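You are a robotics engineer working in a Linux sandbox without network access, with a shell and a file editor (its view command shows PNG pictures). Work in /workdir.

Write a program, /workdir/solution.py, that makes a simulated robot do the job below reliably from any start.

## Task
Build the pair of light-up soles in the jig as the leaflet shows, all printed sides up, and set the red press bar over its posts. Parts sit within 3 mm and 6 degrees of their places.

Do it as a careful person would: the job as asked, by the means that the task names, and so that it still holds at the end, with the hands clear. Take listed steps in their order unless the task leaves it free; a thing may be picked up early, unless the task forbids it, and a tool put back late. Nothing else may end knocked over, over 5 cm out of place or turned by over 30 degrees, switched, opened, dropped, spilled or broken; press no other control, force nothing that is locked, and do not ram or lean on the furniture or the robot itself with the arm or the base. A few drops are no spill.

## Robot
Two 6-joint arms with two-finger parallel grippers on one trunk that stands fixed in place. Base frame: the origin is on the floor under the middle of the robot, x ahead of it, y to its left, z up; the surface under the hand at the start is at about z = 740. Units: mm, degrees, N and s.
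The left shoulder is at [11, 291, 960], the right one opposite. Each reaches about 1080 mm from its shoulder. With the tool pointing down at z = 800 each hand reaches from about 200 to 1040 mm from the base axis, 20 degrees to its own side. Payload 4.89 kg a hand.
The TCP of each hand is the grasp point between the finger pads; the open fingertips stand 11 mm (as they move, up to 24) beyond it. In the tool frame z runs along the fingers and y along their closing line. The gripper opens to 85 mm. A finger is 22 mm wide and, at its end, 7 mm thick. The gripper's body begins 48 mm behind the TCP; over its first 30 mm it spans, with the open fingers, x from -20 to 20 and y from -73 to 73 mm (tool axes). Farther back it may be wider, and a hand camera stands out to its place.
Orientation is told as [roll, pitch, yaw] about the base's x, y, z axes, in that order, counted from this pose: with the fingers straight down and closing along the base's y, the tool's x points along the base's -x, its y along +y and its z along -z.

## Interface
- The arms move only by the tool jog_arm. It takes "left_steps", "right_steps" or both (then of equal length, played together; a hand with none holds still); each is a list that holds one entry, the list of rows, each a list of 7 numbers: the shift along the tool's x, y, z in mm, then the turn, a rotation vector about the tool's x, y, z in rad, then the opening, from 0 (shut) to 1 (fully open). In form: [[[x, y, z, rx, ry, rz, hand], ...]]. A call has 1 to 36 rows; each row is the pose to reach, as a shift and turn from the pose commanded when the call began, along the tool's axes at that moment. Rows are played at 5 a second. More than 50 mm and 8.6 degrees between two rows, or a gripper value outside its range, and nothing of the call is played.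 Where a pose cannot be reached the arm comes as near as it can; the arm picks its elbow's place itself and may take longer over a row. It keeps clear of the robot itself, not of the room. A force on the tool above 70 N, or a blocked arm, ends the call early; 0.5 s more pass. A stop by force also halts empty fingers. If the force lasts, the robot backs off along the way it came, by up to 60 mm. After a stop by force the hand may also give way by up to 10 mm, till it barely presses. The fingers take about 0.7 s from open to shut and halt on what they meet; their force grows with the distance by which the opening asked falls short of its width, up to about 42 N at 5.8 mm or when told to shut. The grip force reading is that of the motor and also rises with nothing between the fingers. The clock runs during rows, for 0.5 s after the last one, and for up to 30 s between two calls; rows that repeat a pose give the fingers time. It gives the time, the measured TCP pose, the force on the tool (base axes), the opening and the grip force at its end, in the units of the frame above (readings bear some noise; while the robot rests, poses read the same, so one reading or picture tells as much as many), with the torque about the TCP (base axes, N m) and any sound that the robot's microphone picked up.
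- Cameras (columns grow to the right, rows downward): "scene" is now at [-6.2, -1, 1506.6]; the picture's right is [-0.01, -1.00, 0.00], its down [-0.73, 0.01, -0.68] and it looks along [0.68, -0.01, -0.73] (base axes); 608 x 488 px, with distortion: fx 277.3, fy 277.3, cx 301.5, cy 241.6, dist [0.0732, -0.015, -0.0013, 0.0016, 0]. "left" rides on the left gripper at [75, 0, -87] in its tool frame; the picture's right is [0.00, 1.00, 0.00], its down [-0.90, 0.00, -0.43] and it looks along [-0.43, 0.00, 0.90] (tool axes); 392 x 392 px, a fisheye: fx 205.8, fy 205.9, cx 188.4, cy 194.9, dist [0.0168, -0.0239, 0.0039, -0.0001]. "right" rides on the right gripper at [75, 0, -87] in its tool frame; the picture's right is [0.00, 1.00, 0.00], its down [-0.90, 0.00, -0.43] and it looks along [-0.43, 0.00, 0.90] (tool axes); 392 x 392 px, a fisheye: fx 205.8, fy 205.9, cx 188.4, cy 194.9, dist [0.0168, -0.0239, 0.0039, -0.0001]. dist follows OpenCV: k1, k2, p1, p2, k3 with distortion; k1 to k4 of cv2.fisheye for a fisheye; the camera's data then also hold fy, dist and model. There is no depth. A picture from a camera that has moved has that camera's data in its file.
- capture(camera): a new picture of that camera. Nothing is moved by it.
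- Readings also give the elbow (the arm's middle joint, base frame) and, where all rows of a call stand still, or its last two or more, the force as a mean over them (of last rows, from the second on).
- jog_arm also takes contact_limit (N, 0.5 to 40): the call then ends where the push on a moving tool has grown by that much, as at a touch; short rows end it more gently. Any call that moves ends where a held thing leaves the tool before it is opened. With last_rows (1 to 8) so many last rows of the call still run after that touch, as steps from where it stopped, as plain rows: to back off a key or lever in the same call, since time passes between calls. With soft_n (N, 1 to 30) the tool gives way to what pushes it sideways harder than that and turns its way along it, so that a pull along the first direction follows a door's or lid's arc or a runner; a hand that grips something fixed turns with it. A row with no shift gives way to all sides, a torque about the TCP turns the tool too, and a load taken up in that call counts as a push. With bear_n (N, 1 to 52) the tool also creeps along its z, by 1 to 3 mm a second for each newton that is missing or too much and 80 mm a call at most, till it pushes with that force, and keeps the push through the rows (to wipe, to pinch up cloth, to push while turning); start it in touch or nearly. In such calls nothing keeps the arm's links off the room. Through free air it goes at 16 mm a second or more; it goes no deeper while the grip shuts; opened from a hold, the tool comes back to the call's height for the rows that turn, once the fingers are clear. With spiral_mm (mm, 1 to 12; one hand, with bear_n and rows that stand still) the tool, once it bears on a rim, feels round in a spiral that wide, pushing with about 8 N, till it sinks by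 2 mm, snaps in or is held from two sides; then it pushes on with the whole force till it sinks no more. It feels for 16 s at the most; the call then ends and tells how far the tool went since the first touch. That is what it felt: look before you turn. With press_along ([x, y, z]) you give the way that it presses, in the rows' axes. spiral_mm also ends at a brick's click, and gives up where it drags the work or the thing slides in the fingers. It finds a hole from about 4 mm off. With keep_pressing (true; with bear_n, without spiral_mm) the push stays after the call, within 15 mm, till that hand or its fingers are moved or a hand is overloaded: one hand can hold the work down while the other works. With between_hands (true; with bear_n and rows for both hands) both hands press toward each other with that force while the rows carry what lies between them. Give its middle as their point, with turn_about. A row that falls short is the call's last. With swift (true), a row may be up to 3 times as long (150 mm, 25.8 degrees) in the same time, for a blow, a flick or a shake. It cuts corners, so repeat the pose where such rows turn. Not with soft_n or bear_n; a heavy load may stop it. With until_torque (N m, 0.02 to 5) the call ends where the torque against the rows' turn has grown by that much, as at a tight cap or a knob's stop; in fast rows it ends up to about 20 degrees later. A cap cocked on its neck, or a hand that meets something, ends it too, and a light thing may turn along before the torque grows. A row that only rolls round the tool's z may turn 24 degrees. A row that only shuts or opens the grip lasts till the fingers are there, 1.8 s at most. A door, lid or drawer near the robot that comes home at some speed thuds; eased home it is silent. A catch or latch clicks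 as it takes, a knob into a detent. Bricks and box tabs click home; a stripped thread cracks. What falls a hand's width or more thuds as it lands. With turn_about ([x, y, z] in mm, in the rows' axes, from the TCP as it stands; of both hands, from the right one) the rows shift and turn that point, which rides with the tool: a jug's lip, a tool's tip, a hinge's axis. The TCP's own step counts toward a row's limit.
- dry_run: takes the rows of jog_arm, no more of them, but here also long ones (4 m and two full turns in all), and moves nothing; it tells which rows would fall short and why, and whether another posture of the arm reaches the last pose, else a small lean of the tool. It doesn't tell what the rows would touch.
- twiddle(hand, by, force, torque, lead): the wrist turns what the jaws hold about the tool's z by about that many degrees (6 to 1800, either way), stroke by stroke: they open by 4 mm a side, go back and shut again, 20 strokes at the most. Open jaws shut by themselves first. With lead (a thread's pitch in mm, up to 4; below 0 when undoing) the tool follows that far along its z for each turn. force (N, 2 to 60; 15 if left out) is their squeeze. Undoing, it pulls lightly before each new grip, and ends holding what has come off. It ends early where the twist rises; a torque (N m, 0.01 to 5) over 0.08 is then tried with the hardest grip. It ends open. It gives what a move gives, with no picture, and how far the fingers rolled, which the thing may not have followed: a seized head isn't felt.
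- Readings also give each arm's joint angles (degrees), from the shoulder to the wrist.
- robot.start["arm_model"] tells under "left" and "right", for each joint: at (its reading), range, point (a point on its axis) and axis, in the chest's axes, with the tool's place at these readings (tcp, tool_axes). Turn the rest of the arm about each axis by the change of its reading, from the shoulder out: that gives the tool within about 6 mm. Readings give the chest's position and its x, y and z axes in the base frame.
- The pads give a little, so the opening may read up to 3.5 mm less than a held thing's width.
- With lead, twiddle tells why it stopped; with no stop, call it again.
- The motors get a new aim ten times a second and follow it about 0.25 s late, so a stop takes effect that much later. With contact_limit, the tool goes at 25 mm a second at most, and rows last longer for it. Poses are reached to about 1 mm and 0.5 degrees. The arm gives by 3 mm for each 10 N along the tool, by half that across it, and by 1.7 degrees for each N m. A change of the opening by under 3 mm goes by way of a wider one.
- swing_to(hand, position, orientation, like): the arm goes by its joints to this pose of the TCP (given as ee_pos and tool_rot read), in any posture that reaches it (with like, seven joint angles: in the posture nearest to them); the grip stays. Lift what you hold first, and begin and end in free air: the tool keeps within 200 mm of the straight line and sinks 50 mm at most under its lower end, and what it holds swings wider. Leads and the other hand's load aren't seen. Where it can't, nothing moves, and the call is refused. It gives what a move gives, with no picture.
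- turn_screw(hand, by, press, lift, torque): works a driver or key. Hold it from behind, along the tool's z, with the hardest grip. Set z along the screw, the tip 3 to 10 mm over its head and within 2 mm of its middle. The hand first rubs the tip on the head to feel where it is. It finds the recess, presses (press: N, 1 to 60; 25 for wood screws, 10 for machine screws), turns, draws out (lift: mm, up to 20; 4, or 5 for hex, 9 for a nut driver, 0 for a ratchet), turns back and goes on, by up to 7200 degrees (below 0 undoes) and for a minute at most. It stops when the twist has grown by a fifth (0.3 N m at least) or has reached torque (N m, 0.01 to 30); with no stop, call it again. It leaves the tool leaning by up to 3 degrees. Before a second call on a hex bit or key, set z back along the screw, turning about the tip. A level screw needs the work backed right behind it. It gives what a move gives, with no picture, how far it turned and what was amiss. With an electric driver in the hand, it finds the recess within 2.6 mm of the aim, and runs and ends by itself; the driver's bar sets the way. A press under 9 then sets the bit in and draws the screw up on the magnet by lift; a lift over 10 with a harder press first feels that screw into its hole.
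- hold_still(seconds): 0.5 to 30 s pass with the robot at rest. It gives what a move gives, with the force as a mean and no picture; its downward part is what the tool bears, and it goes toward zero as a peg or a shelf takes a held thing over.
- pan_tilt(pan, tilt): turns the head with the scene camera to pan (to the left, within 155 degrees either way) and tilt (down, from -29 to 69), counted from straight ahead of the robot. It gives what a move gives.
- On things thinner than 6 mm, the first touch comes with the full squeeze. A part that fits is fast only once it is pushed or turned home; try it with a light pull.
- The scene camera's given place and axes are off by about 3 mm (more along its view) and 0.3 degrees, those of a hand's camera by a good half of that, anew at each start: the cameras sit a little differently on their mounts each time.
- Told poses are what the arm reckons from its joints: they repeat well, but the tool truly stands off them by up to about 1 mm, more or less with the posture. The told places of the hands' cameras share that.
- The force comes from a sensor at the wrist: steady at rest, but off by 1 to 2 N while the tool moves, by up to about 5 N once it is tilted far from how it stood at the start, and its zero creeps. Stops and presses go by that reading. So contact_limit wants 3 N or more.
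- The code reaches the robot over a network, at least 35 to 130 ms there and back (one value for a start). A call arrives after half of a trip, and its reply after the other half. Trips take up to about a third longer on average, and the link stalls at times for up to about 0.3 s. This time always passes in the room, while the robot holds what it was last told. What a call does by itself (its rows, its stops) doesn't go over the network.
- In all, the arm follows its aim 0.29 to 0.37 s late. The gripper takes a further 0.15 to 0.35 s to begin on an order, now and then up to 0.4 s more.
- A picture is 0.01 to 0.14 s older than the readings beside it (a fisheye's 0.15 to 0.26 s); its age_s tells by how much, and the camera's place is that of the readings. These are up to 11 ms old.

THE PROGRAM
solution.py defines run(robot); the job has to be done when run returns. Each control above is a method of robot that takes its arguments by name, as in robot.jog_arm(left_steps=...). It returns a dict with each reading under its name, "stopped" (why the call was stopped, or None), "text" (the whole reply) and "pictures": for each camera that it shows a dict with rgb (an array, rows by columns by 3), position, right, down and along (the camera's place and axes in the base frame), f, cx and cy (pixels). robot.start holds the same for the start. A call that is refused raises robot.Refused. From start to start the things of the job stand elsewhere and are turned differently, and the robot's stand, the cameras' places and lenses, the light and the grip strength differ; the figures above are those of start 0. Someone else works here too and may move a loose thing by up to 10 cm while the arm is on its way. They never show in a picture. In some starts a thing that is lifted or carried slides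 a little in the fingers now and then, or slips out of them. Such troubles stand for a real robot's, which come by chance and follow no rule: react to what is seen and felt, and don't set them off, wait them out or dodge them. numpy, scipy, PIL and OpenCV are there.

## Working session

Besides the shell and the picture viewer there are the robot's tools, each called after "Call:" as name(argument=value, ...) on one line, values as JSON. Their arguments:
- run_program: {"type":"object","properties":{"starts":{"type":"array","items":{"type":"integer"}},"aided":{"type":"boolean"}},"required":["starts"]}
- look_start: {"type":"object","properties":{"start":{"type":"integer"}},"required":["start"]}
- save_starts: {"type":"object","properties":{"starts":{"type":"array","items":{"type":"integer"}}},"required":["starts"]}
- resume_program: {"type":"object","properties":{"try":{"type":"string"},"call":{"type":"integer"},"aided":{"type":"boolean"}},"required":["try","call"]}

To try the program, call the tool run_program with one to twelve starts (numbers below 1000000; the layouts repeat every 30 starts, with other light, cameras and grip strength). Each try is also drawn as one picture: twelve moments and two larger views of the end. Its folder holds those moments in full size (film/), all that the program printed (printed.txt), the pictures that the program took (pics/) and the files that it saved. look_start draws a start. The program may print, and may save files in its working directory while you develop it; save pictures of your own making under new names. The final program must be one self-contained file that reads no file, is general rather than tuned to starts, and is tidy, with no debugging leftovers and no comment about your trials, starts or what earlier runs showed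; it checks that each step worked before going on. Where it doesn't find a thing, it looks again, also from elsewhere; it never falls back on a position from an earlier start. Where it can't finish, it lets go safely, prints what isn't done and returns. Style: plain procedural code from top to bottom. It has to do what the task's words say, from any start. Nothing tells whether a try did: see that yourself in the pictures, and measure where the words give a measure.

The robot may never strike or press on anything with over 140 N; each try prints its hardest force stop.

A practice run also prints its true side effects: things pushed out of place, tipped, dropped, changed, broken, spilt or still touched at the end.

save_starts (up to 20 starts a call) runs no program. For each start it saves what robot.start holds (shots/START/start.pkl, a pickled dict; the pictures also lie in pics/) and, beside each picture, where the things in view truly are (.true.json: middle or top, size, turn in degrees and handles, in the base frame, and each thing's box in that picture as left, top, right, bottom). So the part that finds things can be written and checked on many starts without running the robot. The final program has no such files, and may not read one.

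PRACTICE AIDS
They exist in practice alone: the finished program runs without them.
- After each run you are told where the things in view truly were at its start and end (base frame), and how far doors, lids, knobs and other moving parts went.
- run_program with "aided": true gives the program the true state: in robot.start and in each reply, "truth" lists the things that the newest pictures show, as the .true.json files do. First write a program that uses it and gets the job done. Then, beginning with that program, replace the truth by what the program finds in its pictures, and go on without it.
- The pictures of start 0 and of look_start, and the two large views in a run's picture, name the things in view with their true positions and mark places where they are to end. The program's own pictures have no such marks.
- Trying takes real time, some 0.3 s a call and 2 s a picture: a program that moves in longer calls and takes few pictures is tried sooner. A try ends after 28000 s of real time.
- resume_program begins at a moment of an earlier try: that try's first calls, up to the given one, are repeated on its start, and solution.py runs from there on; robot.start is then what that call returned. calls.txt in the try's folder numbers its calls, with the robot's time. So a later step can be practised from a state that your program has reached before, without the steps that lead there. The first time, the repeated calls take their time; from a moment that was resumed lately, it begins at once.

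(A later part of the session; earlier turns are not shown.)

```bash
cd /workdir && wc -l src/*.py && cat src/a_shapes.py
```

```text
  202 src/a_shapes.py
  258 src/b_sight.py
  192 src/c_arms.py
  199 src/d_find.py
  558 src/e_work.py
   37 src/x_aim.py
   27 src/x_ins.py
   91 src/z_dev.py
 1564 total
"""Build the pair of light-up soles in the jig and set the press bar over its posts.

The head camera finds the things roughly. The hand cameras measure them by fitting their known
outlines to the edges in the pictures: before each grasp, in the fingers, and in their seats.

A pose is [x, y, z, yaw, pitch, roll] in mm and degrees. A part's frame lies in the middle of its
underside, x along its length (to the toe). A hand's frame lies in the TCP, z up along the fingers,
y along their closing line, with the camera on the -x side.
"""
import itertools

import cv2
import numpy as np
from scipy.interpolate import CubicSpline
from scipy.ndimage import gaussian_filter1d, minimum_filter1d
from scipy.spatial.transform import Rotation

# ---------------------------------------------------------------- the things

TABLE = 740.0
SIDES = {'left': 1, 'right': -1}
STEPS = ['outsole', 'light module', 'arch support', 'toe cushion', 'midsole', 'insole', 'press bar']
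SOLES = ('outsole', 'midsole', 'insole', 'tread')  # a tread is an outsole that lies upside down
THIN = ('midsole', 'insole')
HEIGHT = {'outsole': 19.0, 'tread': 19.0, 'light module': 12.0, 'arch support': 12.0, 'toe cushion': 12.0,
          'midsole': 7.0, 'insole': 4.5, 'press bar': 24.0, 'jig': 13.0, 'leaflet': 0.0}
COLOUR = {'outsole': 'white', 'tread': 'purple', 'light module': 'green', 'arch support': 'black',
          'toe cushion': 'orange', 'midsole': 'grey', 'insole': 'purple', 'press bar': 'red'}
# Outline of the left insole; the other layers and the jig's cavities follow it at a distance.
SOLE = np.array([
    (80.2, -2.0), (77.6, 10.3), (70.7, 20.7), (60.2, 27.4), (47.9, 31.1), (35.0, 32.6), (19.9, 31.4),
    (4.9, 29.1), (-10.0, 26.9), (-25.0, 25.7), (-40.0, 25.4), (-55.0, 25.5), (-65.9, 23.6),
    (-74.2, 18.7), (-79.1, 10.2), (-80.2, 0.0), (-79.4, -10.3), (-74.8, -19.2), (-66.1, -24.2),
    (-55.0, -25.9), (-40.0, -25.2), (-25.0, -24.4), (-10.0, -24.9), (5.1, -27.5), (20.0, -30.7),
    (35.0, -32.5), (48.0, -32.2), (60.2, -29.6), (70.9, -24.0), (78.1, -14.6)])
# Inserts: half length, half width and corner radius, and the middle of the pocket in a left sole.
INSERTS = {'light module': (14.1, 10.95, 3.6), 'arch support': (17.85, 8.0, 8.0),
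           'toe cushion': (16.9, 16.9, 16.9)}
POCKETS = {'light module': (-53.7, -0.6), 'arch support': (-10.9, -0.6), 'toe cushion': (39.9, -0.6)}
POCKET_FLOOR, OUTSOLE_FLOOR, CHAMFER = 4.0, 9.0, 1.0
# Where a part bears its print: from and to along it, and how far to either side.
PRINTS = {'light module': (-11, 11, 8), 'midsole': (60, 74, 11), 'insole': (-66, -26, 15), 'tread': (-66, -26, 15)}
CAVITY_Y, CAVITY_FLOOR = 52.5, 8.0
POST_X, POST_Y, POST_TOP = -45.0, 112.0, 57.0
REST_TOP = 16.0
LEAFLET_HALF, LEAFLET_TOP, LEAFLET_SLOPE = 210.0, 265.0, 0.5


def frame(x, y, z, yaw=0.0, pitch=0.0, roll=0.0):
    """The 4 x 4 matrix of a pose."""
    matrix = np.eye(4)
    matrix[:3, :3] = Rotation.from_euler('ZYX', [yaw, pitch, roll], degrees=True).as_matrix()
    matrix[:3, 3] = x, y, z
    return matrix


def numbers(matrix):
    """The pose of a 4 x 4 matrix."""
    return np.r_[matrix[:3, 3], Rotation.from_matrix(matrix[:3, :3]).as_euler('ZYX', degrees=True)]


def within(outer, inner):
    """The pose `inner`, given in the frame of `outer`, in the frame that `outer` is given in."""
    return numbers(frame(*outer) @ frame(*inner))


def relative(outer, pose):
    """The pose in the frame of `outer`."""
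    return numbers(np.linalg.inv(frame(*outer)) @ frame(*pose))


def carry(pose, points):
    """Points given in the frame of the pose, in the frame that the pose is given in."""
    matrix = frame(*pose)
    return np.asarray(points, float) @ matrix[:3, :3].T + matrix[:3, 3]


def wrap(angle, period=360.0):
    return (angle + period / 2) % period - period / 2


def at_height(points, z):
    return np.c_[points, np.broadcast_to(z, len(points))]


def sole_outline(side='left', grow=0.0, y=0.0):
    """Points and outward normals round a sole."""
    closed = np.vstack([SOLE, SOLE[:1]])
    along = np.r_[0, np.cumsum(np.linalg.norm(np.diff(closed, axis=0), axis=1))]
    curve = CubicSpline(along, closed, bc_type='periodic')
    stations = np.linspace(0, along[-1], 130, endpoint=False)
    normals = curve(stations, 1)[:, ::-1] * [1, -1]
    normals /= np.linalg.norm(normals, axis=1)[:, None]
    mirror = [1, SIDES[side]]
    return (curve(stations) + grow * normals + [0, y]) * mirror, normals * mirror


def box_outline(half_x, half_y, radius, middle=(0, 0), grow=0.0, spacing=2.0):
    """Points and outward normals round a box with rounded corners."""
    corners = np.array([(1, 1), (-1, 1), (-1, -1), (1, -1)]) * [half_x - radius, half_y - radius]
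    points, normals = [], []
    for k in range(4):
        arc = np.radians(90 * k + np.linspace(0, 90, 2 + int(1.6 * (radius + grow) / spacing)))
        run = corners[(k + 1) % 4] - corners[k]
        shares = np.linspace(0, 1, 2 + int(np.linalg.norm(run) / spacing))[1:-1]
        angles = np.r_[arc, np.full(len(shares), arc[-1])]
        outward = np.c_[np.cos(angles), np.sin(angles)]
        points.append(corners[k] + np.outer(np.r_[0 * arc, shares], run) + (radius + grow) * outward)
        normals.append(outward)
    return np.vstack(points) + middle, np.vstack(normals)


def pocket_outline(insert, side='left', grow=0.0):
    return box_outline(*INSERTS[insert], np.multiply(POCKETS[insert], [1, SIDES[side]]), grow)


def footprint(kind, side='left', grow=0.0):
    """Points and outward normals round a part."""
    if kind in SOLES:
        return sole_outline(side, grow + (3.9 if kind in ('outsole', 'tread') else 0.0))
    if kind == 'press bar':
        return box_outline(125.7, 14.0, 0.5, grow=grow, spacing=3.0)
    return box_outline(*INSERTS[kind], grow=grow, spacing=1.5)


# Mixes of red, green and blue that fall off across an edge, from a thing to what surrounds it.
BRIGHTER, ANY_CHANGE = (0.33, 0.33, 0.33), (0.0, 0.0, 0.0)
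TINT = {'light module': (-0.5, 1.0, -0.5), 'arch support': (-0.2, -0.3, -0.5),
        'toe cushion': (0.5, 0.0, -0.5), 'insole': (0.5, -1.0, 0.5), 'press bar': (0.7, -0.7, 0.0)}


def edge_model(kind, side='left', filled=(), seated=False):
    """The edges of a thing, a row for each point: x, y, the normal, the height of the edge where
    the wall under it faces the camera and where it does not (nan: unused), and the colour mix."""
    rows = []

    def add(outline, facing, averted, mix, hole=False):
        points, normals = outline
        rest = np.tile([facing, averted, *mix], (len(points), 1))
        rows.append(np.c_[points, -normals if hole else normals, rest])

    top = HEIGHT[kind]
    if kind == 'jig':
        for cavity in SIDES:
            add(sole_outline(cavity, 4.74, CAVITY_Y), CAVITY_FLOOR, top, np.negative(BRIGHTER), hole=True)
        add(box_outline(99.8, 129.6, 8.0, spacing=8.0), np.nan, top, (0.7, 0.0, -0.7))
    elif kind == 'outsole':
        add(footprint(kind, side), np.nan, top, BRIGHTER)
        add(sole_outline(side, 0.6), top, top, BRIGHTER, hole=True)
        for insert in INSERTS:
            if insert not in filled:
                add(pocket_outline(insert, side, 0.15), np.nan, OUTSOLE_FLOOR, BRIGHTER, hole=True)
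                add(pocket_outline(insert, side, 0.15), POCKET_FLOOR, np.nan, (-0.5, 1.0, -0.5), hole=True)
    elif kind == 'midsole':
        add(footprint(kind, side), np.nan, top, ANY_CHANGE)
        for insert in INSERTS:
            add(pocket_outline(insert, side, 0.85), np.nan, top, ANY_CHANGE, hole=True)
    elif kind == 'insole':
        add(footprint(kind, side, 0.13), top, top, TINT[kind])
    elif kind == 'tread':
        add(footprint(kind, side), top, top, TINT['insole'])
    elif kind == 'press bar':
        add(footprint(kind), 8.0, top, TINT[kind])
        for y in (-POST_Y, POST_Y):
            add(box_outline(5.5, 5.5, 5.5, (y, 0), spacing=1.5), top, top, TINT[kind], hole=True)
    else:
        edge = top - {'arch support': 0.5, 'toe cushion': 0.9}.get(kind, 0.0)
        add(footprint(kind), OUTSOLE_FLOOR - POCKET_FLOOR if seated else CHAMFER, edge, TINT[kind])
        if kind == 'light module':
            add(box_outline(6.6, 6.6, 6.6, spacing=1.5), top, top, (0.5, 0.0, 0.5))
    return np.vstack(rows)


def pattern(kind):
    """A thing from above, as patches: colour, weight, outlines of the patch, outlines cut from it."""
    if kind == 'leaflet':
        def strip(x0, x1, y0, y1):
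            return np.array([(x0, y0), (x1, y0), (x1, y1), (x0, y1)], float)
        half = LEAFLET_HALF
        sheet = [strip(0, 40, -half, half)]
        return [('pale', 0.4, sheet, []), ('table', -0.6, sheet, []),
                ('table', 0.3, [strip(-25, 0, -half, half)], []),
                ('table', 0.3, [strip(0, 40, half + 5, half + 45), strip(0, 40, -half - 45, -half - 5)], [])]
    if kind == 'jig':
        plate = [box_outline(100, 130, 8)[0]]
        cavities = [sole_outline(side, 4.0, CAVITY_Y)[0] for side in SIDES]
        return [('dark', 0.6, plate, cavities), ('pale', 0.4, cavities, []), ('dark', -0.4, cavities, []),
                ('dark', -0.3, [box_outline(100, 130, 8, grow=15)[0]], plate)]
    body = [footprint(kind)[0]]
    ring = [footprint(kind, grow=12.0)[0]], [footprint(kind, grow=3.0)[0]]
    pockets = [pocket_outline(insert)[0] for insert in INSERTS]
    if kind == 'outsole':
        return [('white', 0.6, body, pockets), ('purple', 0.4, pockets, []), ('white', -0.2, pockets, []),
                ('purple', -0.4, body, pockets), ('white', -0.4, *ring)]
    if kind == 'midsole':
        return [('grey', 1.0, body, pockets), ('grey', -0.7, pockets, []), ('purple', -0.7, pockets, []),
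                ('grey', -0.4, *ring)]
    if kind == 'arch support':
        return [('black', 0.75, body, []), ('black', -0.65, *ring), ('table', 0.25, *ring), ('pale', -0.5, *ring)]
    return [(COLOUR[kind], 1.0, body, []), (COLOUR[kind], -1.0, *ring)]
```

```bash
cd /workdir && cat src/b_sight.py
```

```text
# ---------------------------------------------------------------- pictures

TABLE_COLOUR = np.array([95.0, 120.0, 152.0])
# How far the fingertips stand beyond the TCP, by opening.
TIP_REACH = ([0, 9, 21, 34.5, 47, 59, 72.4, 85.2], [23.6, 23.9, 23.7, 22.8, 21.0, 18.6, 15.1, 10.5])
# The turn after which a thing looks the same, and the turn between two trials of its pattern.
SYMMETRY = {'light module': 180, 'arch support': 180, 'toe cushion': 15, 'press bar': 180}
TRIAL_TURN = {'light module': 15, 'arch support': 15, 'toe cushion': 15, 'press bar': 3, 'leaflet': 2, 'jig': 3}


def tip_reach(gap):
    return float(np.interp(gap, *TIP_REACH))


def project(view, points):
    """Pixels of points in the base frame."""
    camera, k = view['camera'], view['dist']
    x, y, z = np.moveaxis((points - camera[:3, 3]) @ camera[:3, :3], -1, 0)
    if view['model'] == 'fisheye':
        radius = np.maximum(np.hypot(x, y), 1e-9)
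        angle = np.arctan2(radius, z)
        bent = np.minimum(angle, 1.4) ** 2
        scale = angle * (1 + bent * (k[0] + bent * (k[1] + bent * (k[2] + bent * k[3])))) / radius
        u, v = x * scale, y * scale
    else:
        x, y = x / np.maximum(z, 1.0), y / np.maximum(z, 1.0)
        r2 = np.minimum(x * x + y * y, 3.0)
        scale = 1 + r2 * (k[0] + r2 * (k[1] + r2 * k[4]))
        u = x * scale + 2 * k[2] * x * y + k[3] * (r2 + 2 * x * x)
        v = y * scale + 2 * k[3] * x * y + k[2] * (r2 + 2 * y * y)
    return np.stack([view['f'] * u + view['cx'], view['fy'] * v + view['cy']], -1)


def sample(image, pixels, method=cv2.INTER_LINEAR):
    pixels = np.clip(pixels, -1e3, 1e4).astype(np.float32)
    return cv2.remap(image, pixels[..., 0], pixels[..., 1], method)


def cover(view, mask, points):
    """Clear the mask where the hull of the points shows."""
    pixels = np.clip(project(view, points), -2e3, 2e3)
    cv2.fillConvexPoly(mask, cv2.convexHull(np.round(pixels).astype(np.int32)), 0)


def gripper_blocks(gap):
    """Clouds of points, in the hand's frame, whose hulls hold the gripper."""
    def box(half_x, y, z):
        return np.array(list(itertools.product((-half_x, half_x), np.linspace(*y, 4), np.linspace(*z, 4))))

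    tip, half = -tip_reach(gap), gap / 2
    pad = box(11.2, (half - 0.2, half + 7.5), (tip, tip + 38))
    pad_back = box(7.0, (half + 5, half + 13), (tip + 12, tip + 38))
    joint = box(14.0, (half + 2.5, half + 16), (tip + 38, tip + 52))
    inner_link = np.vstack([box(20, (half + 3, half + 16), (tip + 50, tip + 56)), box(20, (8, 22), (62, 80))])
    outer_link = np.vstack([box(14, (half + 10, half + 36), (tip + 43, tip + 60)), box(14, (30, 70), (55, 85))])
    one_side = [pad, pad_back, joint, inner_link, outer_link, box(20, (0, 22), (54, 90)), box(20, (22, 45), (57, 90))]
    return one_side + [block * [1, -1, 1] for block in one_side]


def log_colour(image):
    """Redness, blueness and brightness on a log scale."""
    red, green, blue = np.moveaxis(np.log(np.maximum(image, 0) + 4.0), -1, 0)
    return red - green, blue - green, (red + green + blue) / 3


def make_view(picture, mount=np.zeros(6), hand_pose=None, gap=85.0):
    """A picture with its colours set by the table's, the camera's place corrected by `mount`, and a
    mask of the pixels that don't show the gripper."""
    view = {key: picture[key] for key in ('f', 'fy', 'cx', 'cy', 'dist', 'model')}
    view['told'] = np.eye(4)
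    view['told'][:3, :3] = Rotation.from_matrix(
        np.array([picture['right'], picture['down'], picture['along']], float).T).as_matrix()
    view['told'][:3, 3] = picture['position']
    view['camera'] = view['told'] @ frame(*mount)
    image = np.asarray(picture['rgb'], np.float32)
    redness, blueness, brightness = log_colour(cv2.GaussianBlur(image, (0, 0), 1.0))
    table = (blueness - redness > 0.3) & (blueness > 0.1) & (brightness > 3.8)
    if table.sum() > 1000:
        image = image * (TABLE_COLOUR / np.median(image[table], axis=0)).astype(np.float32)
    view['image'] = image
    clear = np.ones(image.shape[:2], np.uint8)
    if hand_pose is not None:
        rows, columns = np.indices(clear.shape)
        lens = np.hypot(columns - view['cx'], rows - view['cy']) > 1.03 * view['f']
        clear[lens] = 0
        for block in gripper_blocks(gap):
            cover(view, clear, carry(hand_pose, block))
    view['clear'] = clear
    return view


def hide_leaflet(view, leaflet):
    """Mask the leaflet, whose print shows the parts too."""
    if leaflet is not None:
        for y in np.linspace(-LEAFLET_HALF, LEAFLET_HALF, 7)[:-1]:
            strip = [(z * LEAFLET_SLOPE, y + dy, z) for dy in (0, LEAFLET_HALF / 3)
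                     for z in np.linspace(8, LEAFLET_TOP, 6)]
            cover(view, view['clear'], carry(leaflet, strip))
    return view


def colour_layer(view, colour):
    """How much each pixel has the colour, from 0 to 1."""
    close = view['model'] == 'fisheye'
    image = cv2.GaussianBlur(view['image'], (0, 0), 0.8) if close else view['image']
    red, blue, bright = (a - b for a, b in zip(log_colour(image), log_colour(TABLE_COLOUR)))

    def ramp(value, low, high):
        return np.clip((value - low) / (high - low), 0, 1)

    table = ramp(np.hypot(red, blue), 0.17, 0.09)
    neutral = ramp(np.hypot(red - 0.21, blue + 0.18), 0.19, 0.11)
    layer = {
        'table': lambda: table,
        'pale': lambda: neutral * ramp(bright, -0.45, -0.2),
        'grey': lambda: neutral * ramp(bright, -0.45, -0.2) * ramp(bright + 3 * red, 1.1, 0.9),
        'white': lambda: neutral * ramp(bright + 3 * red, 0.7, 0.95) * ramp(bright, -0.45, -0.2),
        'dark': lambda: neutral * ramp(bright, 0.1, -0.15),
        'black': lambda: ramp(image.max(-1), 105, 75) * (ramp(red - blue, 0.03, 0.15) if close else 1.0)
        * ramp(red - blue, 0.85, 0.6),
        'purple': lambda: ramp(red + blue, 0.2, 0.4) * ramp(blue, -0.08, 0.04),
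        'green': lambda: ramp(-red - blue, 0.15, 0.4) * ramp(red, 0.2, 0.1),
        'orange': lambda: ramp(blue, -0.6, -0.85) * ramp(red, 0.55, 0.68) * ramp(bright, -0.7, -0.45),
        'red': lambda: ramp(red, 0.7, 1.0) * ramp(blue, -0.75, -0.55),
    }[colour]()
    return (layer * view['clear']).astype(np.float32)


def hide_hand(view, pose):
    """Mask a hand in the head camera's picture."""
    for low, high, behind in ((-25, 50, 25), (50, 330, 110)):
        cover(view, view['clear'], carry(pose, list(itertools.product((-behind, 45), (-80, 80), (low, high)))))


def ground_grid(low, high, z, cell):
    """Points of a level grid, x along the rows."""
    x, y = np.meshgrid(np.arange(low[0], high[0], cell), np.arange(low[1], high[1], cell), indexing='ij')
    return np.stack([x, y, np.full_like(x, z)], -1)


def looks_blank(view, kind, pose):
    """Whether the place of a part's print is in sight, and bare."""
    if kind not in PRINTS:
        return False
    start, end, half = PRINTS[kind]
    pixels = project(view, carry(pose, ground_grid((start, -half), (end, half), HEIGHT[kind], 0.7)))
    shade = np.log(np.maximum(sample(view['image'], pixels)[..., 1], 0) + 4)
    detail = cv2.GaussianBlur(shade, (0, 0), 1.0) - cv2.GaussianBlur(shade, (0, 0), 5.0)
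    print('        print', kind, round(float(detail.std()), 3))
    return bool(sample(view['clear'], pixels, cv2.INTER_NEAREST).mean() > 0.7 and detail.std() < 0.026)


def colour_share(view, colour, points):
    """How much of the points shows the colour."""
    return float(sample(colour_layer(view, colour), project(view, points)[None]).mean())


def pattern_kernel(patches, yaw, cell):
    """The patches turned by yaw and drawn as one weighted kernel for each colour."""
    size = int(max(np.linalg.norm(o, axis=1).max() for patch in patches for o in patch[2]) / cell) + 1
    turn = frame(0, 0, 0, yaw)[:2, :2].T
    kernels = {}
    for colour, weight, outlines, cuts in patches:
        fine = np.zeros((3 * (2 * size + 1),) * 2, np.uint8)
        for shapes, value in ((outlines, 255), (cuts, 0)):
            for outline in shapes:
                pixels = (outline @ turn / cell + size)[:, ::-1] * 3 + 1
                cv2.fillPoly(fine, [np.round(pixels).astype(np.int32)], value)
        patch = cv2.resize(fine, (2 * size + 1,) * 2, interpolation=cv2.INTER_AREA).astype(np.float32)
        kernels[colour] = kernels.get(colour, 0) + patch * (weight / patch.sum())
    return kernels


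def detect(view, kind, low, high, cell, base=0.0, count=5):
    """The best matches of a thing's pattern between two corners on the table, for a thing that
    stands `base` above it: (score, pose), the best first. A perfect match scores about 1."""
    patches = pattern(kind)
    margin = max(np.linalg.norm(o, axis=1).max() for patch in patches for o in patch[2])
    grid = ground_grid(np.subtract(low, margin), np.add(high, margin), TABLE + base + 0.7 * HEIGHT[kind], cell)
    pixels = project(view, grid)
    maps = {colour: sample(colour_layer(view, colour), pixels) for colour in {patch[0] for patch in patches}}
    step = TRIAL_TURN.get(kind, 6)
    yaws = np.arange(-44, 45, step) if kind in ('jig', 'leaflet') else np.arange(0, SYMMETRY.get(kind, 360), step)
    scores = np.array([sum(cv2.filter2D(maps[colour], -1, kernel, borderType=cv2.BORDER_CONSTANT)
                           for colour, kernel in pattern_kernel(patches, yaw, cell).items()) for yaw in yaws])
    best = np.where(((grid[..., :2] >= low) & (grid[..., :2] <= high)).all(-1), scores.max(0), -1.0)
    matches = []
    for _ in range(count):
        i, j = np.unravel_index(best.argmax(), best.shape)
        pose = np.array([*grid[i, j, :2], TABLE + base, wrap(yaws[scores[:, i, j].argmax()]), 0, 0])
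        matches.append((float(best[i, j]), pose))
        best[np.linalg.norm(grid[..., :2] - pose[:2], axis=-1) < max(26.0, 0.6 * margin)] = -1.0
    return matches


def trace_edges(view, model, pose, reach):
    """Search `reach` pixels across each edge point in sight for the edge in the picture. Gives the
    points, the pixels found, the directions of search, and which searches found an edge."""
    eye = relative(pose, view['camera'][:3, 3])[:2]
    facing = ((eye - model[:, :2]) * model[:, 2:4]).sum(1) > 0
    points = at_height(model[:, :2], np.where(facing, model[:, 4], model[:, 5]))
    model, points = model[np.isfinite(points[:, 2])], points[np.isfinite(points[:, 2])]
    pixels = project(view, carry(pose, points))
    outward = project(view, carry(pose, points + at_height(0.1 * model[:, 2:4], 0))) - pixels
    along = project(view, carry(pose, points + at_height(0.1 * model[:, [3, 2]] * [1, -1], 0))) - pixels
    across = along[:, ::-1] * [1, -1] / np.maximum(np.linalg.norm(along, axis=1), 1e-9)[:, None]
    across *= np.where((across * outward).sum(1) < 0, -1, 1)[:, None]
    offsets = np.arange(-reach - 1.5, reach + 1.6, 0.5)
    lines = pixels[:, None] + offsets[:, None] * across[:, None]
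    clear = minimum_filter1d(sample(view['clear'], lines, cv2.INTER_NEAREST), 7, axis=1)
    in_sight = clear[:, np.abs(offsets) < 1.6].all(1)
    fall = -2 * gaussian_filter1d(sample(view['image'], lines, cv2.INTER_CUBIC), 1.0, axis=1, order=1)
    mix = model[:, 6:]
    strength = np.where(mix.any(1)[:, None], (fall * mix[:, None]).sum(2), np.linalg.norm(fall, axis=2) / 1.7)
    before, middle, after = strength[:, 2:-4], strength[:, 3:-3], strength[:, 4:-2]
    peaks = np.where((middle > before) & (middle >= after) & (middle > 2.5), middle, 0.0) * clear[:, 3:-3]
    pick = np.arange(len(peaks)), (peaks * np.exp(-0.5 * (offsets[3:-3] / reach) ** 2)).argmax(1)
    curve = np.minimum(before[pick] - 2 * middle[pick] + after[pick], -1e-6)
    shift = offsets[3:-3][pick[1]] + np.clip(0.25 * (before[pick] - after[pick]) / curve, -0.5, 0.5)
    found = pixels + shift[:, None] * across
    return points[in_sight], found[in_sight], across[in_sight], peaks[pick][in_sight] > 0


def fit(views, model, guess, spread, mount_spread=None, reaches=(6, 4, 2.5, 1.5, 1.5)):
    """Fit a thing's pose to the edges in the views; `spread` tells how far each of its numbers may be
    from the guess. With `mount_spread` the camera's mount is fitted too, and its six numbers follow
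    the pose's. Also gives the quality: the share of the edges in sight that lie where they should."""
    start, spread = np.array(guess, float), np.array(spread, float)
    if mount_spread is not None:
        start, spread = np.r_[start, np.zeros(6)], np.r_[spread, mount_spread]

    def placed(values):
        if mount_spread is None:
            return views
        return [dict(view, camera=view['told'] @ frame(*values[6:])) for view in views]

    def misses(values, traces):
        return np.concatenate([((project(view, carry(values[:6], points)) - found) * across).sum(1)
                               for view, (points, found, across, _) in zip(placed(values), traces)])

    values = start.copy()
    for reach in reaches:
        traces = [trace_edges(view, model, values[:6], reach) for view in placed(values)]
        hit = np.concatenate([trace[3] for trace in traces])
        if hit.sum() < 12:
            return values, 0.0
        miss = misses(values, traces)
        slopes = np.array([misses(values + 0.01 * unit, traces) - miss for unit in np.eye(len(values))]).T / 0.01
        trust = 10.0 * min(1.0, 40.0 * len(views) / hit.sum())
        change = np.zeros(len(values))
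        for scale in np.geomspace(reach / 2, max(0.35, reach / 6), 6):
            weights = trust * hit / (1 + ((miss + slopes @ change) / scale) ** 2)
            change = -np.linalg.solve(slopes.T @ (weights[:, None] * slopes) + np.diag(spread ** -2.0),
                                      slopes.T @ (weights * miss) + (values - start) / spread ** 2)
        values = values + change
    return values, float(np.mean(hit * np.exp(-0.5 * (misses(values, traces) / 0.45) ** 2)))
```

```bash
cd /workdir && cat src/c_arms.py src/d_find.py
```

```text
# ---------------------------------------------------------------- arms

TOOL = np.diag([-1.0, 1.0, -1.0, 1.0])  # the tool's axes in the hand's frame
FULL_OPENING = 85.0
TRAVEL = TABLE + 105.0  # the TCP's height at which fingers and load clear the posts
PARKED = {'left': np.array([430.0, 560, 1020, 0, 0, 0]), 'right': np.array([430.0, -560, 1020, 0, 0, 0])}
HAND_OVER = np.array([470.0, 40.0, 1000.0])  # where the left hand offers a part to the right one
CAMERA_OFFSET = 75.0
# The arm: TCP to wrist along the tool, the wrist's step forward and sideways, the wrist's turn.
TOOL_LENGTH, WRIST_STEP, WRIST_SIDE, WRIST_TURN = 242.0, 100.0, 134.0, 171.0
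# Shoulder to wrist: as far as fine work goes, and as far as the arm is ever stretched.
EASY_STRETCH, FULL_STRETCH = 803.0, 812.0


def hand_balls(opening=FULL_OPENING, load=0.0):
    """Balls (x, y, z, radius in the hand's frame) round the gripper's body, the camera, the wrist,
    the fingers, and a load that reaches so far along x."""
    balls = [(0, 0, 90, 46), (-CAMERA_OFFSET, 0, 90, 32), (0, 0, 170, 50), (0, 0, 245, 62)]
    for s in (1, -1):
        balls += [(0, s * (opening / 2 + 2), 4 - tip_reach(opening), 14), (0, s * (opening / 4 + 32), 45, 26),
                  (s * load, 0, -25, 20 if load else 0)]
    return np.array(balls, float)


OPEN_HAND = hand_balls()


def lifted(pose, z):
    """The pose at another height."""
    return np.r_[pose[:2], z, pose[3:]]


def tcp(rig, hand):
    """The hand's measured pose, its yaw counted on past half a turn like that of the aim."""
    roll, pitch, yaw = rig['reading'][hand + '_tool_rot']
    near = rig['aim'][hand][3] if hand in rig['aim'] else 0.0
    return np.array([*rig['reading'][hand + '_ee_pos'], near + wrap(yaw - near), pitch, roll])


def gap(rig, hand):
    return rig['reading'][hand + '_finger_gap']


def posture(rig, hand, pose):
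    """How far the arm is stretched at the pose, and the angle of its last joint."""
    axes = frame(*pose)[:3, :3]
    wrist = pose[:3] + TOOL_LENGTH * axes[:, 2] - rig['shoulders'][hand]
    heading = np.arctan2(wrist[1], wrist[0]) + SIDES[hand] * np.arcsin(
        min(1.0, WRIST_SIDE / np.hypot(wrist[0], wrist[1])))
    step = np.cross([-np.sin(heading), np.cos(heading), 0], axes[:, 2])
    step /= np.linalg.norm(step)
    wrist -= WRIST_STEP * step
    turn = np.degrees(np.arctan2(np.cross(step, axes[:, 0]) @ axes[:, 2], step @ axes[:, 0]))
    turn += 360 * np.round((pose[3] - np.degrees(heading) - turn) / 360)
    return np.hypot(wrist[:2] @ [np.cos(heading), np.sin(heading)], wrist[2]), turn


def unwound(rig, hand, pose):
    """The pose with its yaw counted so that the last joint is within half a turn."""
    return pose - [0, 0, 0, 360 * np.round(posture(rig, hand, pose)[1] / 360), 0, 0]


def leaflet_room(rig, pose, balls):
    """The distance of the hand from the leaflet."""
    if rig['leaflet'] is None:
        return np.inf
    x, y, z = carry(relative(rig['leaflet'], pose), balls[:, :3]).T
    in_front = (z * LEAFLET_SLOPE - x) / np.hypot(1, LEAFLET_SLOPE)
    return (np.max([in_front, np.abs(y) - LEAFLET_HALF, z - LEAFLET_TOP], axis=0) - balls[:, 3]).min()


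def feasible(rig, hand, pose, balls=OPEN_HAND, stretch=EASY_STRETCH, room=10.0):
    """Whether the arm reaches the pose, also from above, with the hand clear of the leaflet."""
    for point in (pose, lifted(pose, max(pose[2], TRAVEL))):
        length, turn = posture(rig, hand, point)
        if length > stretch or abs(wrap(turn)) > WRIST_TURN or leaflet_room(rig, point, balls) < room:
            return False
    return True


def drawn_in(rig, hand, pose, distance):
    """The pose shifted toward the robot."""
    inward = rig['shoulders'][hand][:2] - pose[:2]
    return pose + np.r_[distance * inward / np.linalg.norm(inward), 0, 0, 0, 0]


def move(rig, hand, *poses, opening=None, step=45.0, rest=0, **options):
    """Go through the poses on straight lines, then stay for `rest` rows. False if the arm stopped
    or fell short on the way."""
    if opening is not None:
        rig['opening'][hand] = float(np.clip(opening, 0, FULL_OPENING))
    path, last = [], rig['aim'][hand]
    for pose in poses:
        rows = max(np.linalg.norm((pose - last)[:3]) / step, np.linalg.norm((pose - last)[3:]) / 8.0)
        path += list(np.linspace(last, pose, int(np.ceil(rows)) + 1)[1:])
        last = pose
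    path += [last] * max(rest, 0 if path else 1)
    while path:
        turns = np.cumsum(np.linalg.norm(np.diff([rig['aim'][hand], *path], axis=0)[:, 3:], axis=1))
        count = min(36, int((turns < 170).sum()))
        from_tool = np.linalg.inv(frame(*rig['aim'][hand]) @ TOOL)
        rows = []
        for pose in path[:count]:
            change = from_tool @ frame(*pose) @ TOOL
            rows.append([*change[:3, 3].tolist(), *Rotation.from_matrix(change[:3, :3]).as_rotvec().tolist(),
                         rig['opening'][hand] / FULL_OPENING])
        reading = rig['reading'] = rig['robot'].jog_arm(**{hand + '_steps': [rows]}, **options)
        rig['aim'][hand], path = path[count - 1], path[count:]
        halted = bool(reading['stopped']) or 'out of reach' in reading['text']
        if halted or 'bear_n' in options:
            rig['aim'][hand] = tcp(rig, hand)
            rig['adrift'] = set(SIDES)
        if halted:
            return False
    return True


def rise(rig, hand):
    """Go up to the travelling height. Rows count from the commanded pose, which a stop leaves only
    roughly known, so after a stop it is set anew."""
    if rig['aim'][hand][2] < TRAVEL - 1:
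        move(rig, hand, lifted(rig['aim'][hand], TRAVEL))
    if hand in rig['adrift']:
        here = tcp(rig, hand)
        try:
            rig['reading'] = rig['robot'].swing_to(
                hand=hand, position=here[:3].tolist(), orientation=[here[5], here[4], wrap(here[3])],
                like=rig['reading'][hand + '_joint angles'])
            rig['aim'][hand] = here
        except rig['robot'].Refused:
            pass
        rig['adrift'].discard(hand)


def travel(rig, hand, goal, load=0.0, **options):
    """Go up to the travelling height, over to the goal round the leaflet, and down to it."""
    if hand in rig['adrift']:
        rise(rig, hand)
    goal = unwound(rig, hand, goal)
    start, end = (lifted(pose, max(pose[2], TRAVEL)) for pose in (rig['aim'][hand], goal))
    balls = hand_balls(options.get('opening', gap(rig, hand)), load)
    for back_start, back_end in sorted(itertools.product((0, 60, 130, 220), repeat=2), key=sum):
        route = [start, drawn_in(rig, hand, start, back_start), drawn_in(rig, hand, end, back_end), end]
        if all(posture(rig, hand, pose)[0] <= FULL_STRETCH + 1 and leaflet_room(rig, pose, balls) >= 5
               for pose in np.linspace(route[1], route[2], 12)):
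            break
    return move(rig, hand, *route, goal, **options)


def park(rig, hand):
    if np.linalg.norm(rig['aim'][hand][:3] - PARKED[hand][:3]) > 20:
        rise(rig, hand)
        travel(rig, hand, PARKED[hand], opening=FULL_OPENING)


def other(side):
    return 'right' if side == 'left' else 'left'


def touch_down(rig, hand, z, force=4.0, step=4.0):
    """Go straight down to the height, or until the hand meets something. True if it met nothing."""
    goal = lifted(rig['aim'][hand], z)
    free = move(rig, hand, goal, step=step, contact_limit=force)
    if not free:
        rig['aim'][hand] = lifted(goal, tcp(rig, hand)[2])
    return free


def set_opening(rig, hand, opening):
    move(rig, hand, opening=opening, rest=5)


def look(rig, hand):
    """A view from the hand's camera."""
    picture = rig['robot'].capture(camera=hand)['pictures'][hand]
    return hide_leaflet(make_view(picture, rig['mount'][hand], tcp(rig, hand), gap(rig, hand)), rig['leaflet'])


def look_down_on(rig, hand, point, z=TRAVEL):
    """A view from straight above a point, or from as near to that as the hand can get."""
    park(rig, other(hand))
    outward = np.subtract(point[:2], rig['shoulders'][hand][:2])
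    yaw = 0.5 * np.degrees(np.arctan2(outward[1], outward[0]))
    ideal = within([point[0], point[1], z, yaw], [CAMERA_OFFSET, 0, 0])
    for distance in range(0, 400, 10):
        pose = drawn_in(rig, hand, ideal, distance)
        if feasible(rig, hand, pose, room=20.0):
            break
    travel(rig, hand, pose, opening=FULL_OPENING, rest=3)
    return look(rig, hand)


# ---------------------------------------------------------------- finding things

WORK_LOW, WORK_HIGH = np.array([330.0, -620.0]), np.array([1110.0, 800.0])
LEAST_SCORE, FAIR_SCORE = 0.3, 0.45
LEAST_QUALITY, FAIR_QUALITY, GOOD_QUALITY = 0.45, 0.55, 0.72
# How far the numbers of a pose may be off: for a thing on its usual support, and for one that may
# lie on anything.
LYING, ANYHOW = (8, 8, 0.7, 10, 0.3, 0.3), (8, 8, 10, 10, 8, 8)


def usual_base(kind):
    return REST_TOP if kind in THIN else 0.0


def table_outline(view):
    """The hull of the table's top in the base frame."""
    grid = ground_grid(WORK_LOW - 100, WORK_HIGH + 100, TABLE, 5.0)
    blue = (sample(colour_layer(view, 'table'), project(view, grid)) > 0.5).astype(np.uint8)
    _, labels, stats, _ = cv2.connectedComponentsWithStats(cv2.erode(blue, np.ones((3, 3), np.uint8)))
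    if len(stats) < 2:
        return cv2.convexHull(grid[..., :2].reshape(-1, 2).astype(np.float32))
    return cv2.convexHull(grid[labels == 1 + stats[1:, cv2.CC_STAT_AREA].argmax(), :2].astype(np.float32))


def on_table(rig, point, margin=0.0):
    return cv2.pointPolygonTest(rig['table'], (float(point[0]), float(point[1])), True) >= margin


def survey(rig):
    """Take the arms out of the way and a new picture of the whole table. The jig, once a hand has
    measured it, shows how far the head camera is off."""
    for hand in SIDES:
        park(rig, hand)
    picture = rig['robot'].capture(camera='scene')['pictures']['scene']
    view = make_view(picture)
    view['camera'][:2, 3] += rig['head_shift']
    hide_leaflet(view, rig['leaflet'])
    for hand in SIDES:
        hide_hand(view, tcp(rig, hand))
    rig.update(overview=view, spots={}, set_down=[])
    return view


def find_fixtures(rig):
    """Find the jig, the leaflet and the table with the head camera. Gives the jig's rough pose."""
    for pan, tilt in ((8, 46), (-12, 42), (28, 42)):
        for hand in SIDES:
            park(rig, hand)
        rig['reading'] = rig['robot'].pan_tilt(pan=pan, tilt=tilt)
        rig['reading'] = rig['robot'].hold_still(seconds=0.5)
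        view = survey(rig)
        jig_score, jig = detect(view, 'jig', WORK_LOW, WORK_HIGH, 4.0, count=1)[0]
        if jig_score > 0.55:
            score, leaflet = detect(view, 'leaflet', jig[:2] + [100, -400], jig[:2] + [500, 400], 5.0, count=1)[0]
            rig['table'] = table_outline(view)
            rig['leaflet'] = leaflet if score > 0.55 else None
            hide_leaflet(view, rig['leaflet'])
            return jig
    return None


def calibrate(rig, hand, rough):
    """Measure the jig as this arm reckons it, and how the camera truly sits on the hand: from views
    with the wrist at three turns, and a touch that tells the height of the jig's top."""
    park(rig, other(hand))
    above = np.r_[rough[:2], TRAVEL + 25, rough[3], 0, 0]
    while not feasible(rig, hand, above):
        above = drawn_in(rig, hand, above, 10)
    views = []
    for turn in np.array([-85, 85, 0]) * SIDES[hand]:
        travel(rig, hand, above + [0, 0, 0, turn, 0, 0], opening=FULL_OPENING, rest=3)
        views.append(look(rig, hand))
    model = edge_model('jig')
    guess = detect(views[-1], 'jig', rough[:2] - 60, rough[:2] + 60, 2.5, count=1)[0][1]
    jig, quality = fit(views[-1:], model, guess, (8, 8, 3, 5, 0.3, 0.3), reaches=(8, 6, 4, 2.5))
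    if quality < LEAST_QUALITY:
        return False
    spots = [within(jig, [x, y, TRAVEL - TABLE]) for x, y in ((-40, 0), (-75, 0), (-5, 104 * SIDES[hand]))]
    spot = next((np.r_[s[:4], 0, 0] for s in spots if feasible(rig, hand, np.r_[s[:4], 0, 0])), None)
    if spot is None:
        return False
    top = TABLE + HEIGHT['jig'] + tip_reach(5)
    travel(rig, hand, lifted(spot, top + 12), opening=5, rest=2)
    touched = not touch_down(rig, hand, top - 5, force=3.0, step=2.0)
    jig[2] = tcp(rig, hand)[2] - tip_reach(5) - HEIGHT['jig']
    rise(rig, hand)
    values, quality = fit(views, model, np.r_[jig[:4], 0, 0], (8, 8, 0.02, 5, 0.1, 0.1),
                          mount_spread=(3, 3, 4, 0.4, 0.4, 0.4), reaches=(8, 6, 4, 2.5, 1.5, 1.5))
    if not touched or abs(jig[2] - TABLE) > 3 or quality < LEAST_QUALITY:
        return False
    rig['jig'][hand], rig['mount'][hand] = np.r_[values[:4], 0, 0], values[6:]
    return True


def seat_in_jig(rig, kind, side):
    """Where a part belongs, in the jig's frame. What goes into an outsole follows that outsole."""
    if kind == 'press bar':
        return np.array([POST_X, 0, CAVITY_FLOOR + OUTSOLE_FLOOR + HEIGHT['midsole'] + HEIGHT['insole'], 90, 0, 0])
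    cavity = np.array([0, SIDES[side] * CAVITY_Y, CAVITY_FLOOR, 0, 0, 0])
    if kind == 'outsole':
        return cavity
    outsole = rig['outsoles'].get(side, cavity)
    if kind in INSERTS:
        return within(outsole, [POCKETS[kind][0], POCKETS[kind][1] * SIDES[side], POCKET_FLOOR])
    return within(outsole, [0, 0, OUTSOLE_FLOOR + (HEIGHT['midsole'] if kind == 'insole' else 0)])


def seat(rig, hand, kind, side):
    return within(rig['jig'][hand], seat_in_jig(rig, kind, side))


def is_built_in(rig, kind, pose):
    """Whether a find is merely a part that is in place already."""
    return any(np.linalg.norm(seat(rig, 'left', done, side)[:2] - pose[:2]) < (22 if kind in SOLES else 12)
               for done, side in rig['done'] if done == kind)


def loose_matches(rig, view, kind, low, high, cell):
    """Matches of a part's pattern that may be loose parts of that kind, the best first."""
    return [(score, pose) for score, pose in detect(view, kind, low, high, cell, usual_base(kind), count=7)
            if score > LEAST_SCORE and on_table(rig, pose, -10) and not is_built_in(rig, kind, pose)]


def spots(rig, kind):
    """The places in the last survey that are still to be looked at for a part of this kind."""
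    if kind not in rig['spots']:
        rig['spots'][kind] = [pose for _, pose in loose_matches(rig, rig['overview'], kind, WORK_LOW, WORK_HIGH, 3.0)]
    return rig['spots'][kind]


def nearer_hand(point):
    return 'left' if point[1] > 0 else 'right'


def places_to_look(rig, kind):
    """Where a loose part may lie, and as what it would show: first what is known, then what the head
    camera shows anew, then what the hand cameras see on a tour over the table."""
    guises = (kind, 'tread') if kind == 'outsole' else (kind,)
    if spots(rig, kind):
        yield kind, spots(rig, kind).pop(0)
    survey(rig)
    for guise in guises + guises:
        for _ in range(2 if guise == kind else 3):
            if spots(rig, guise):
                yield guise, spots(rig, guise).pop(0)
    for y, x in itertools.product((500, 200, -100, -400), (520, 820)):
        view = look_down_on(rig, nearer_hand((x, y)), (x, y), TRAVEL + 150)
        for guise in guises:
            for _, pose in loose_matches(rig, view, guise, (x - 250, y - 170), (x + 250, y + 170), 2.5)[:2]:
                yield guise, pose


def on_sight_line(view, pose, z):
    """The pose at another height that shows at the same place in the view."""
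    eye = view['camera'][:3, 3]
    return np.r_[eye + (pose[:3] - eye) * (z - eye[2]) / (pose[2] - eye[2]), pose[3:]]


def identify(rig, view, kind, near, radius=130.0):
    """Find a loose part round a point in a hand's view. Gives its side and its pose, or None."""
    sides = list(SIDES) if kind in SOLES else ['left']
    turns = {'insole': (0, 180), 'tread': (0, 180), 'light module': (0, 45, 90, 135)}.get(kind, (0,))
    matches = loose_matches(rig, view, kind, near[:2] - radius, near[:2] + radius, 1.5 if kind in INSERTS else 2.5)
    matches = [match for match in matches if match[0] > FAIR_SCORE]
    matches.sort(key=lambda match: np.linalg.norm(match[1][:2] - near[:2]) / 600 - match[0])
    for _, guess in matches[:3]:
        best = FAIR_QUALITY, None, None
        for spread, bases in ((LYING, {usual_base(kind), 0.0}), (ANYHOW, (5.0, 15.0, 28.0))):
            for base, side, turn in itertools.product(bases, sides, turns):
                start = on_sight_line(view, guess, TABLE + base) + [0, 0, 0, turn, 0, 0]
                pose, quality = fit([view], edge_model(kind, side), start, spread)
                lowest = carry(pose, at_height(footprint(kind)[0], 0))[:, 2].min()
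                if quality > best[0] and -3 < lowest - TABLE < 40:
                    best = quality, side, pose
            if best[0] > GOOD_QUALITY:
                break
            best = best[0] + (0.08 if best[1] else 0), *best[1:]
        if best[1] is not None and (kind != 'tread' or looks_blank(view, kind, best[2])):
            return best[1:]
    return None


def find_blotch(rig, view, kind, near):
    """The patch of a part's colour round a point, whatever way the part lies. Gives the pose of its
    middle, x along its length, and its breadth; or None."""
    outline = footprint(kind)[0].astype(np.float32)
    radius = outline.max() + 70
    grid = ground_grid(near[:2] - radius, near[:2] + radius, TABLE + 20, 1.0)
    shown = (sample(colour_layer(view, COLOUR[kind]), project(view, grid)) > 0.5).astype(np.uint8)
    for operation, size in ((cv2.MORPH_CLOSE, 7), (cv2.MORPH_OPEN, 5)):
        shown = cv2.morphologyEx(shown, operation, np.ones((size, size), np.uint8))
    blotches = []
    for contour in cv2.findContours(shown, cv2.RETR_EXTERNAL, cv2.CHAIN_APPROX_SIMPLE)[0]:
        middle, size, angle = cv2.minAreaRect(contour[..., ::-1].copy())
        pose = np.r_[grid[0, 0, :2] + middle, TABLE + 20, angle + 90 * (size[1] > size[0]), 0, 0]
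        if 0.25 < size[0] * size[1] / cv2.contourArea(outline) < 2.2 and min(size) < 80 \
                and on_table(rig, pose) and not is_built_in(rig, kind, pose):
            blotches.append((pose, min(size) + 1.0))
    return min(blotches, key=lambda blotch: np.linalg.norm(blotch[0][:2] - near[:2]), default=None)
```

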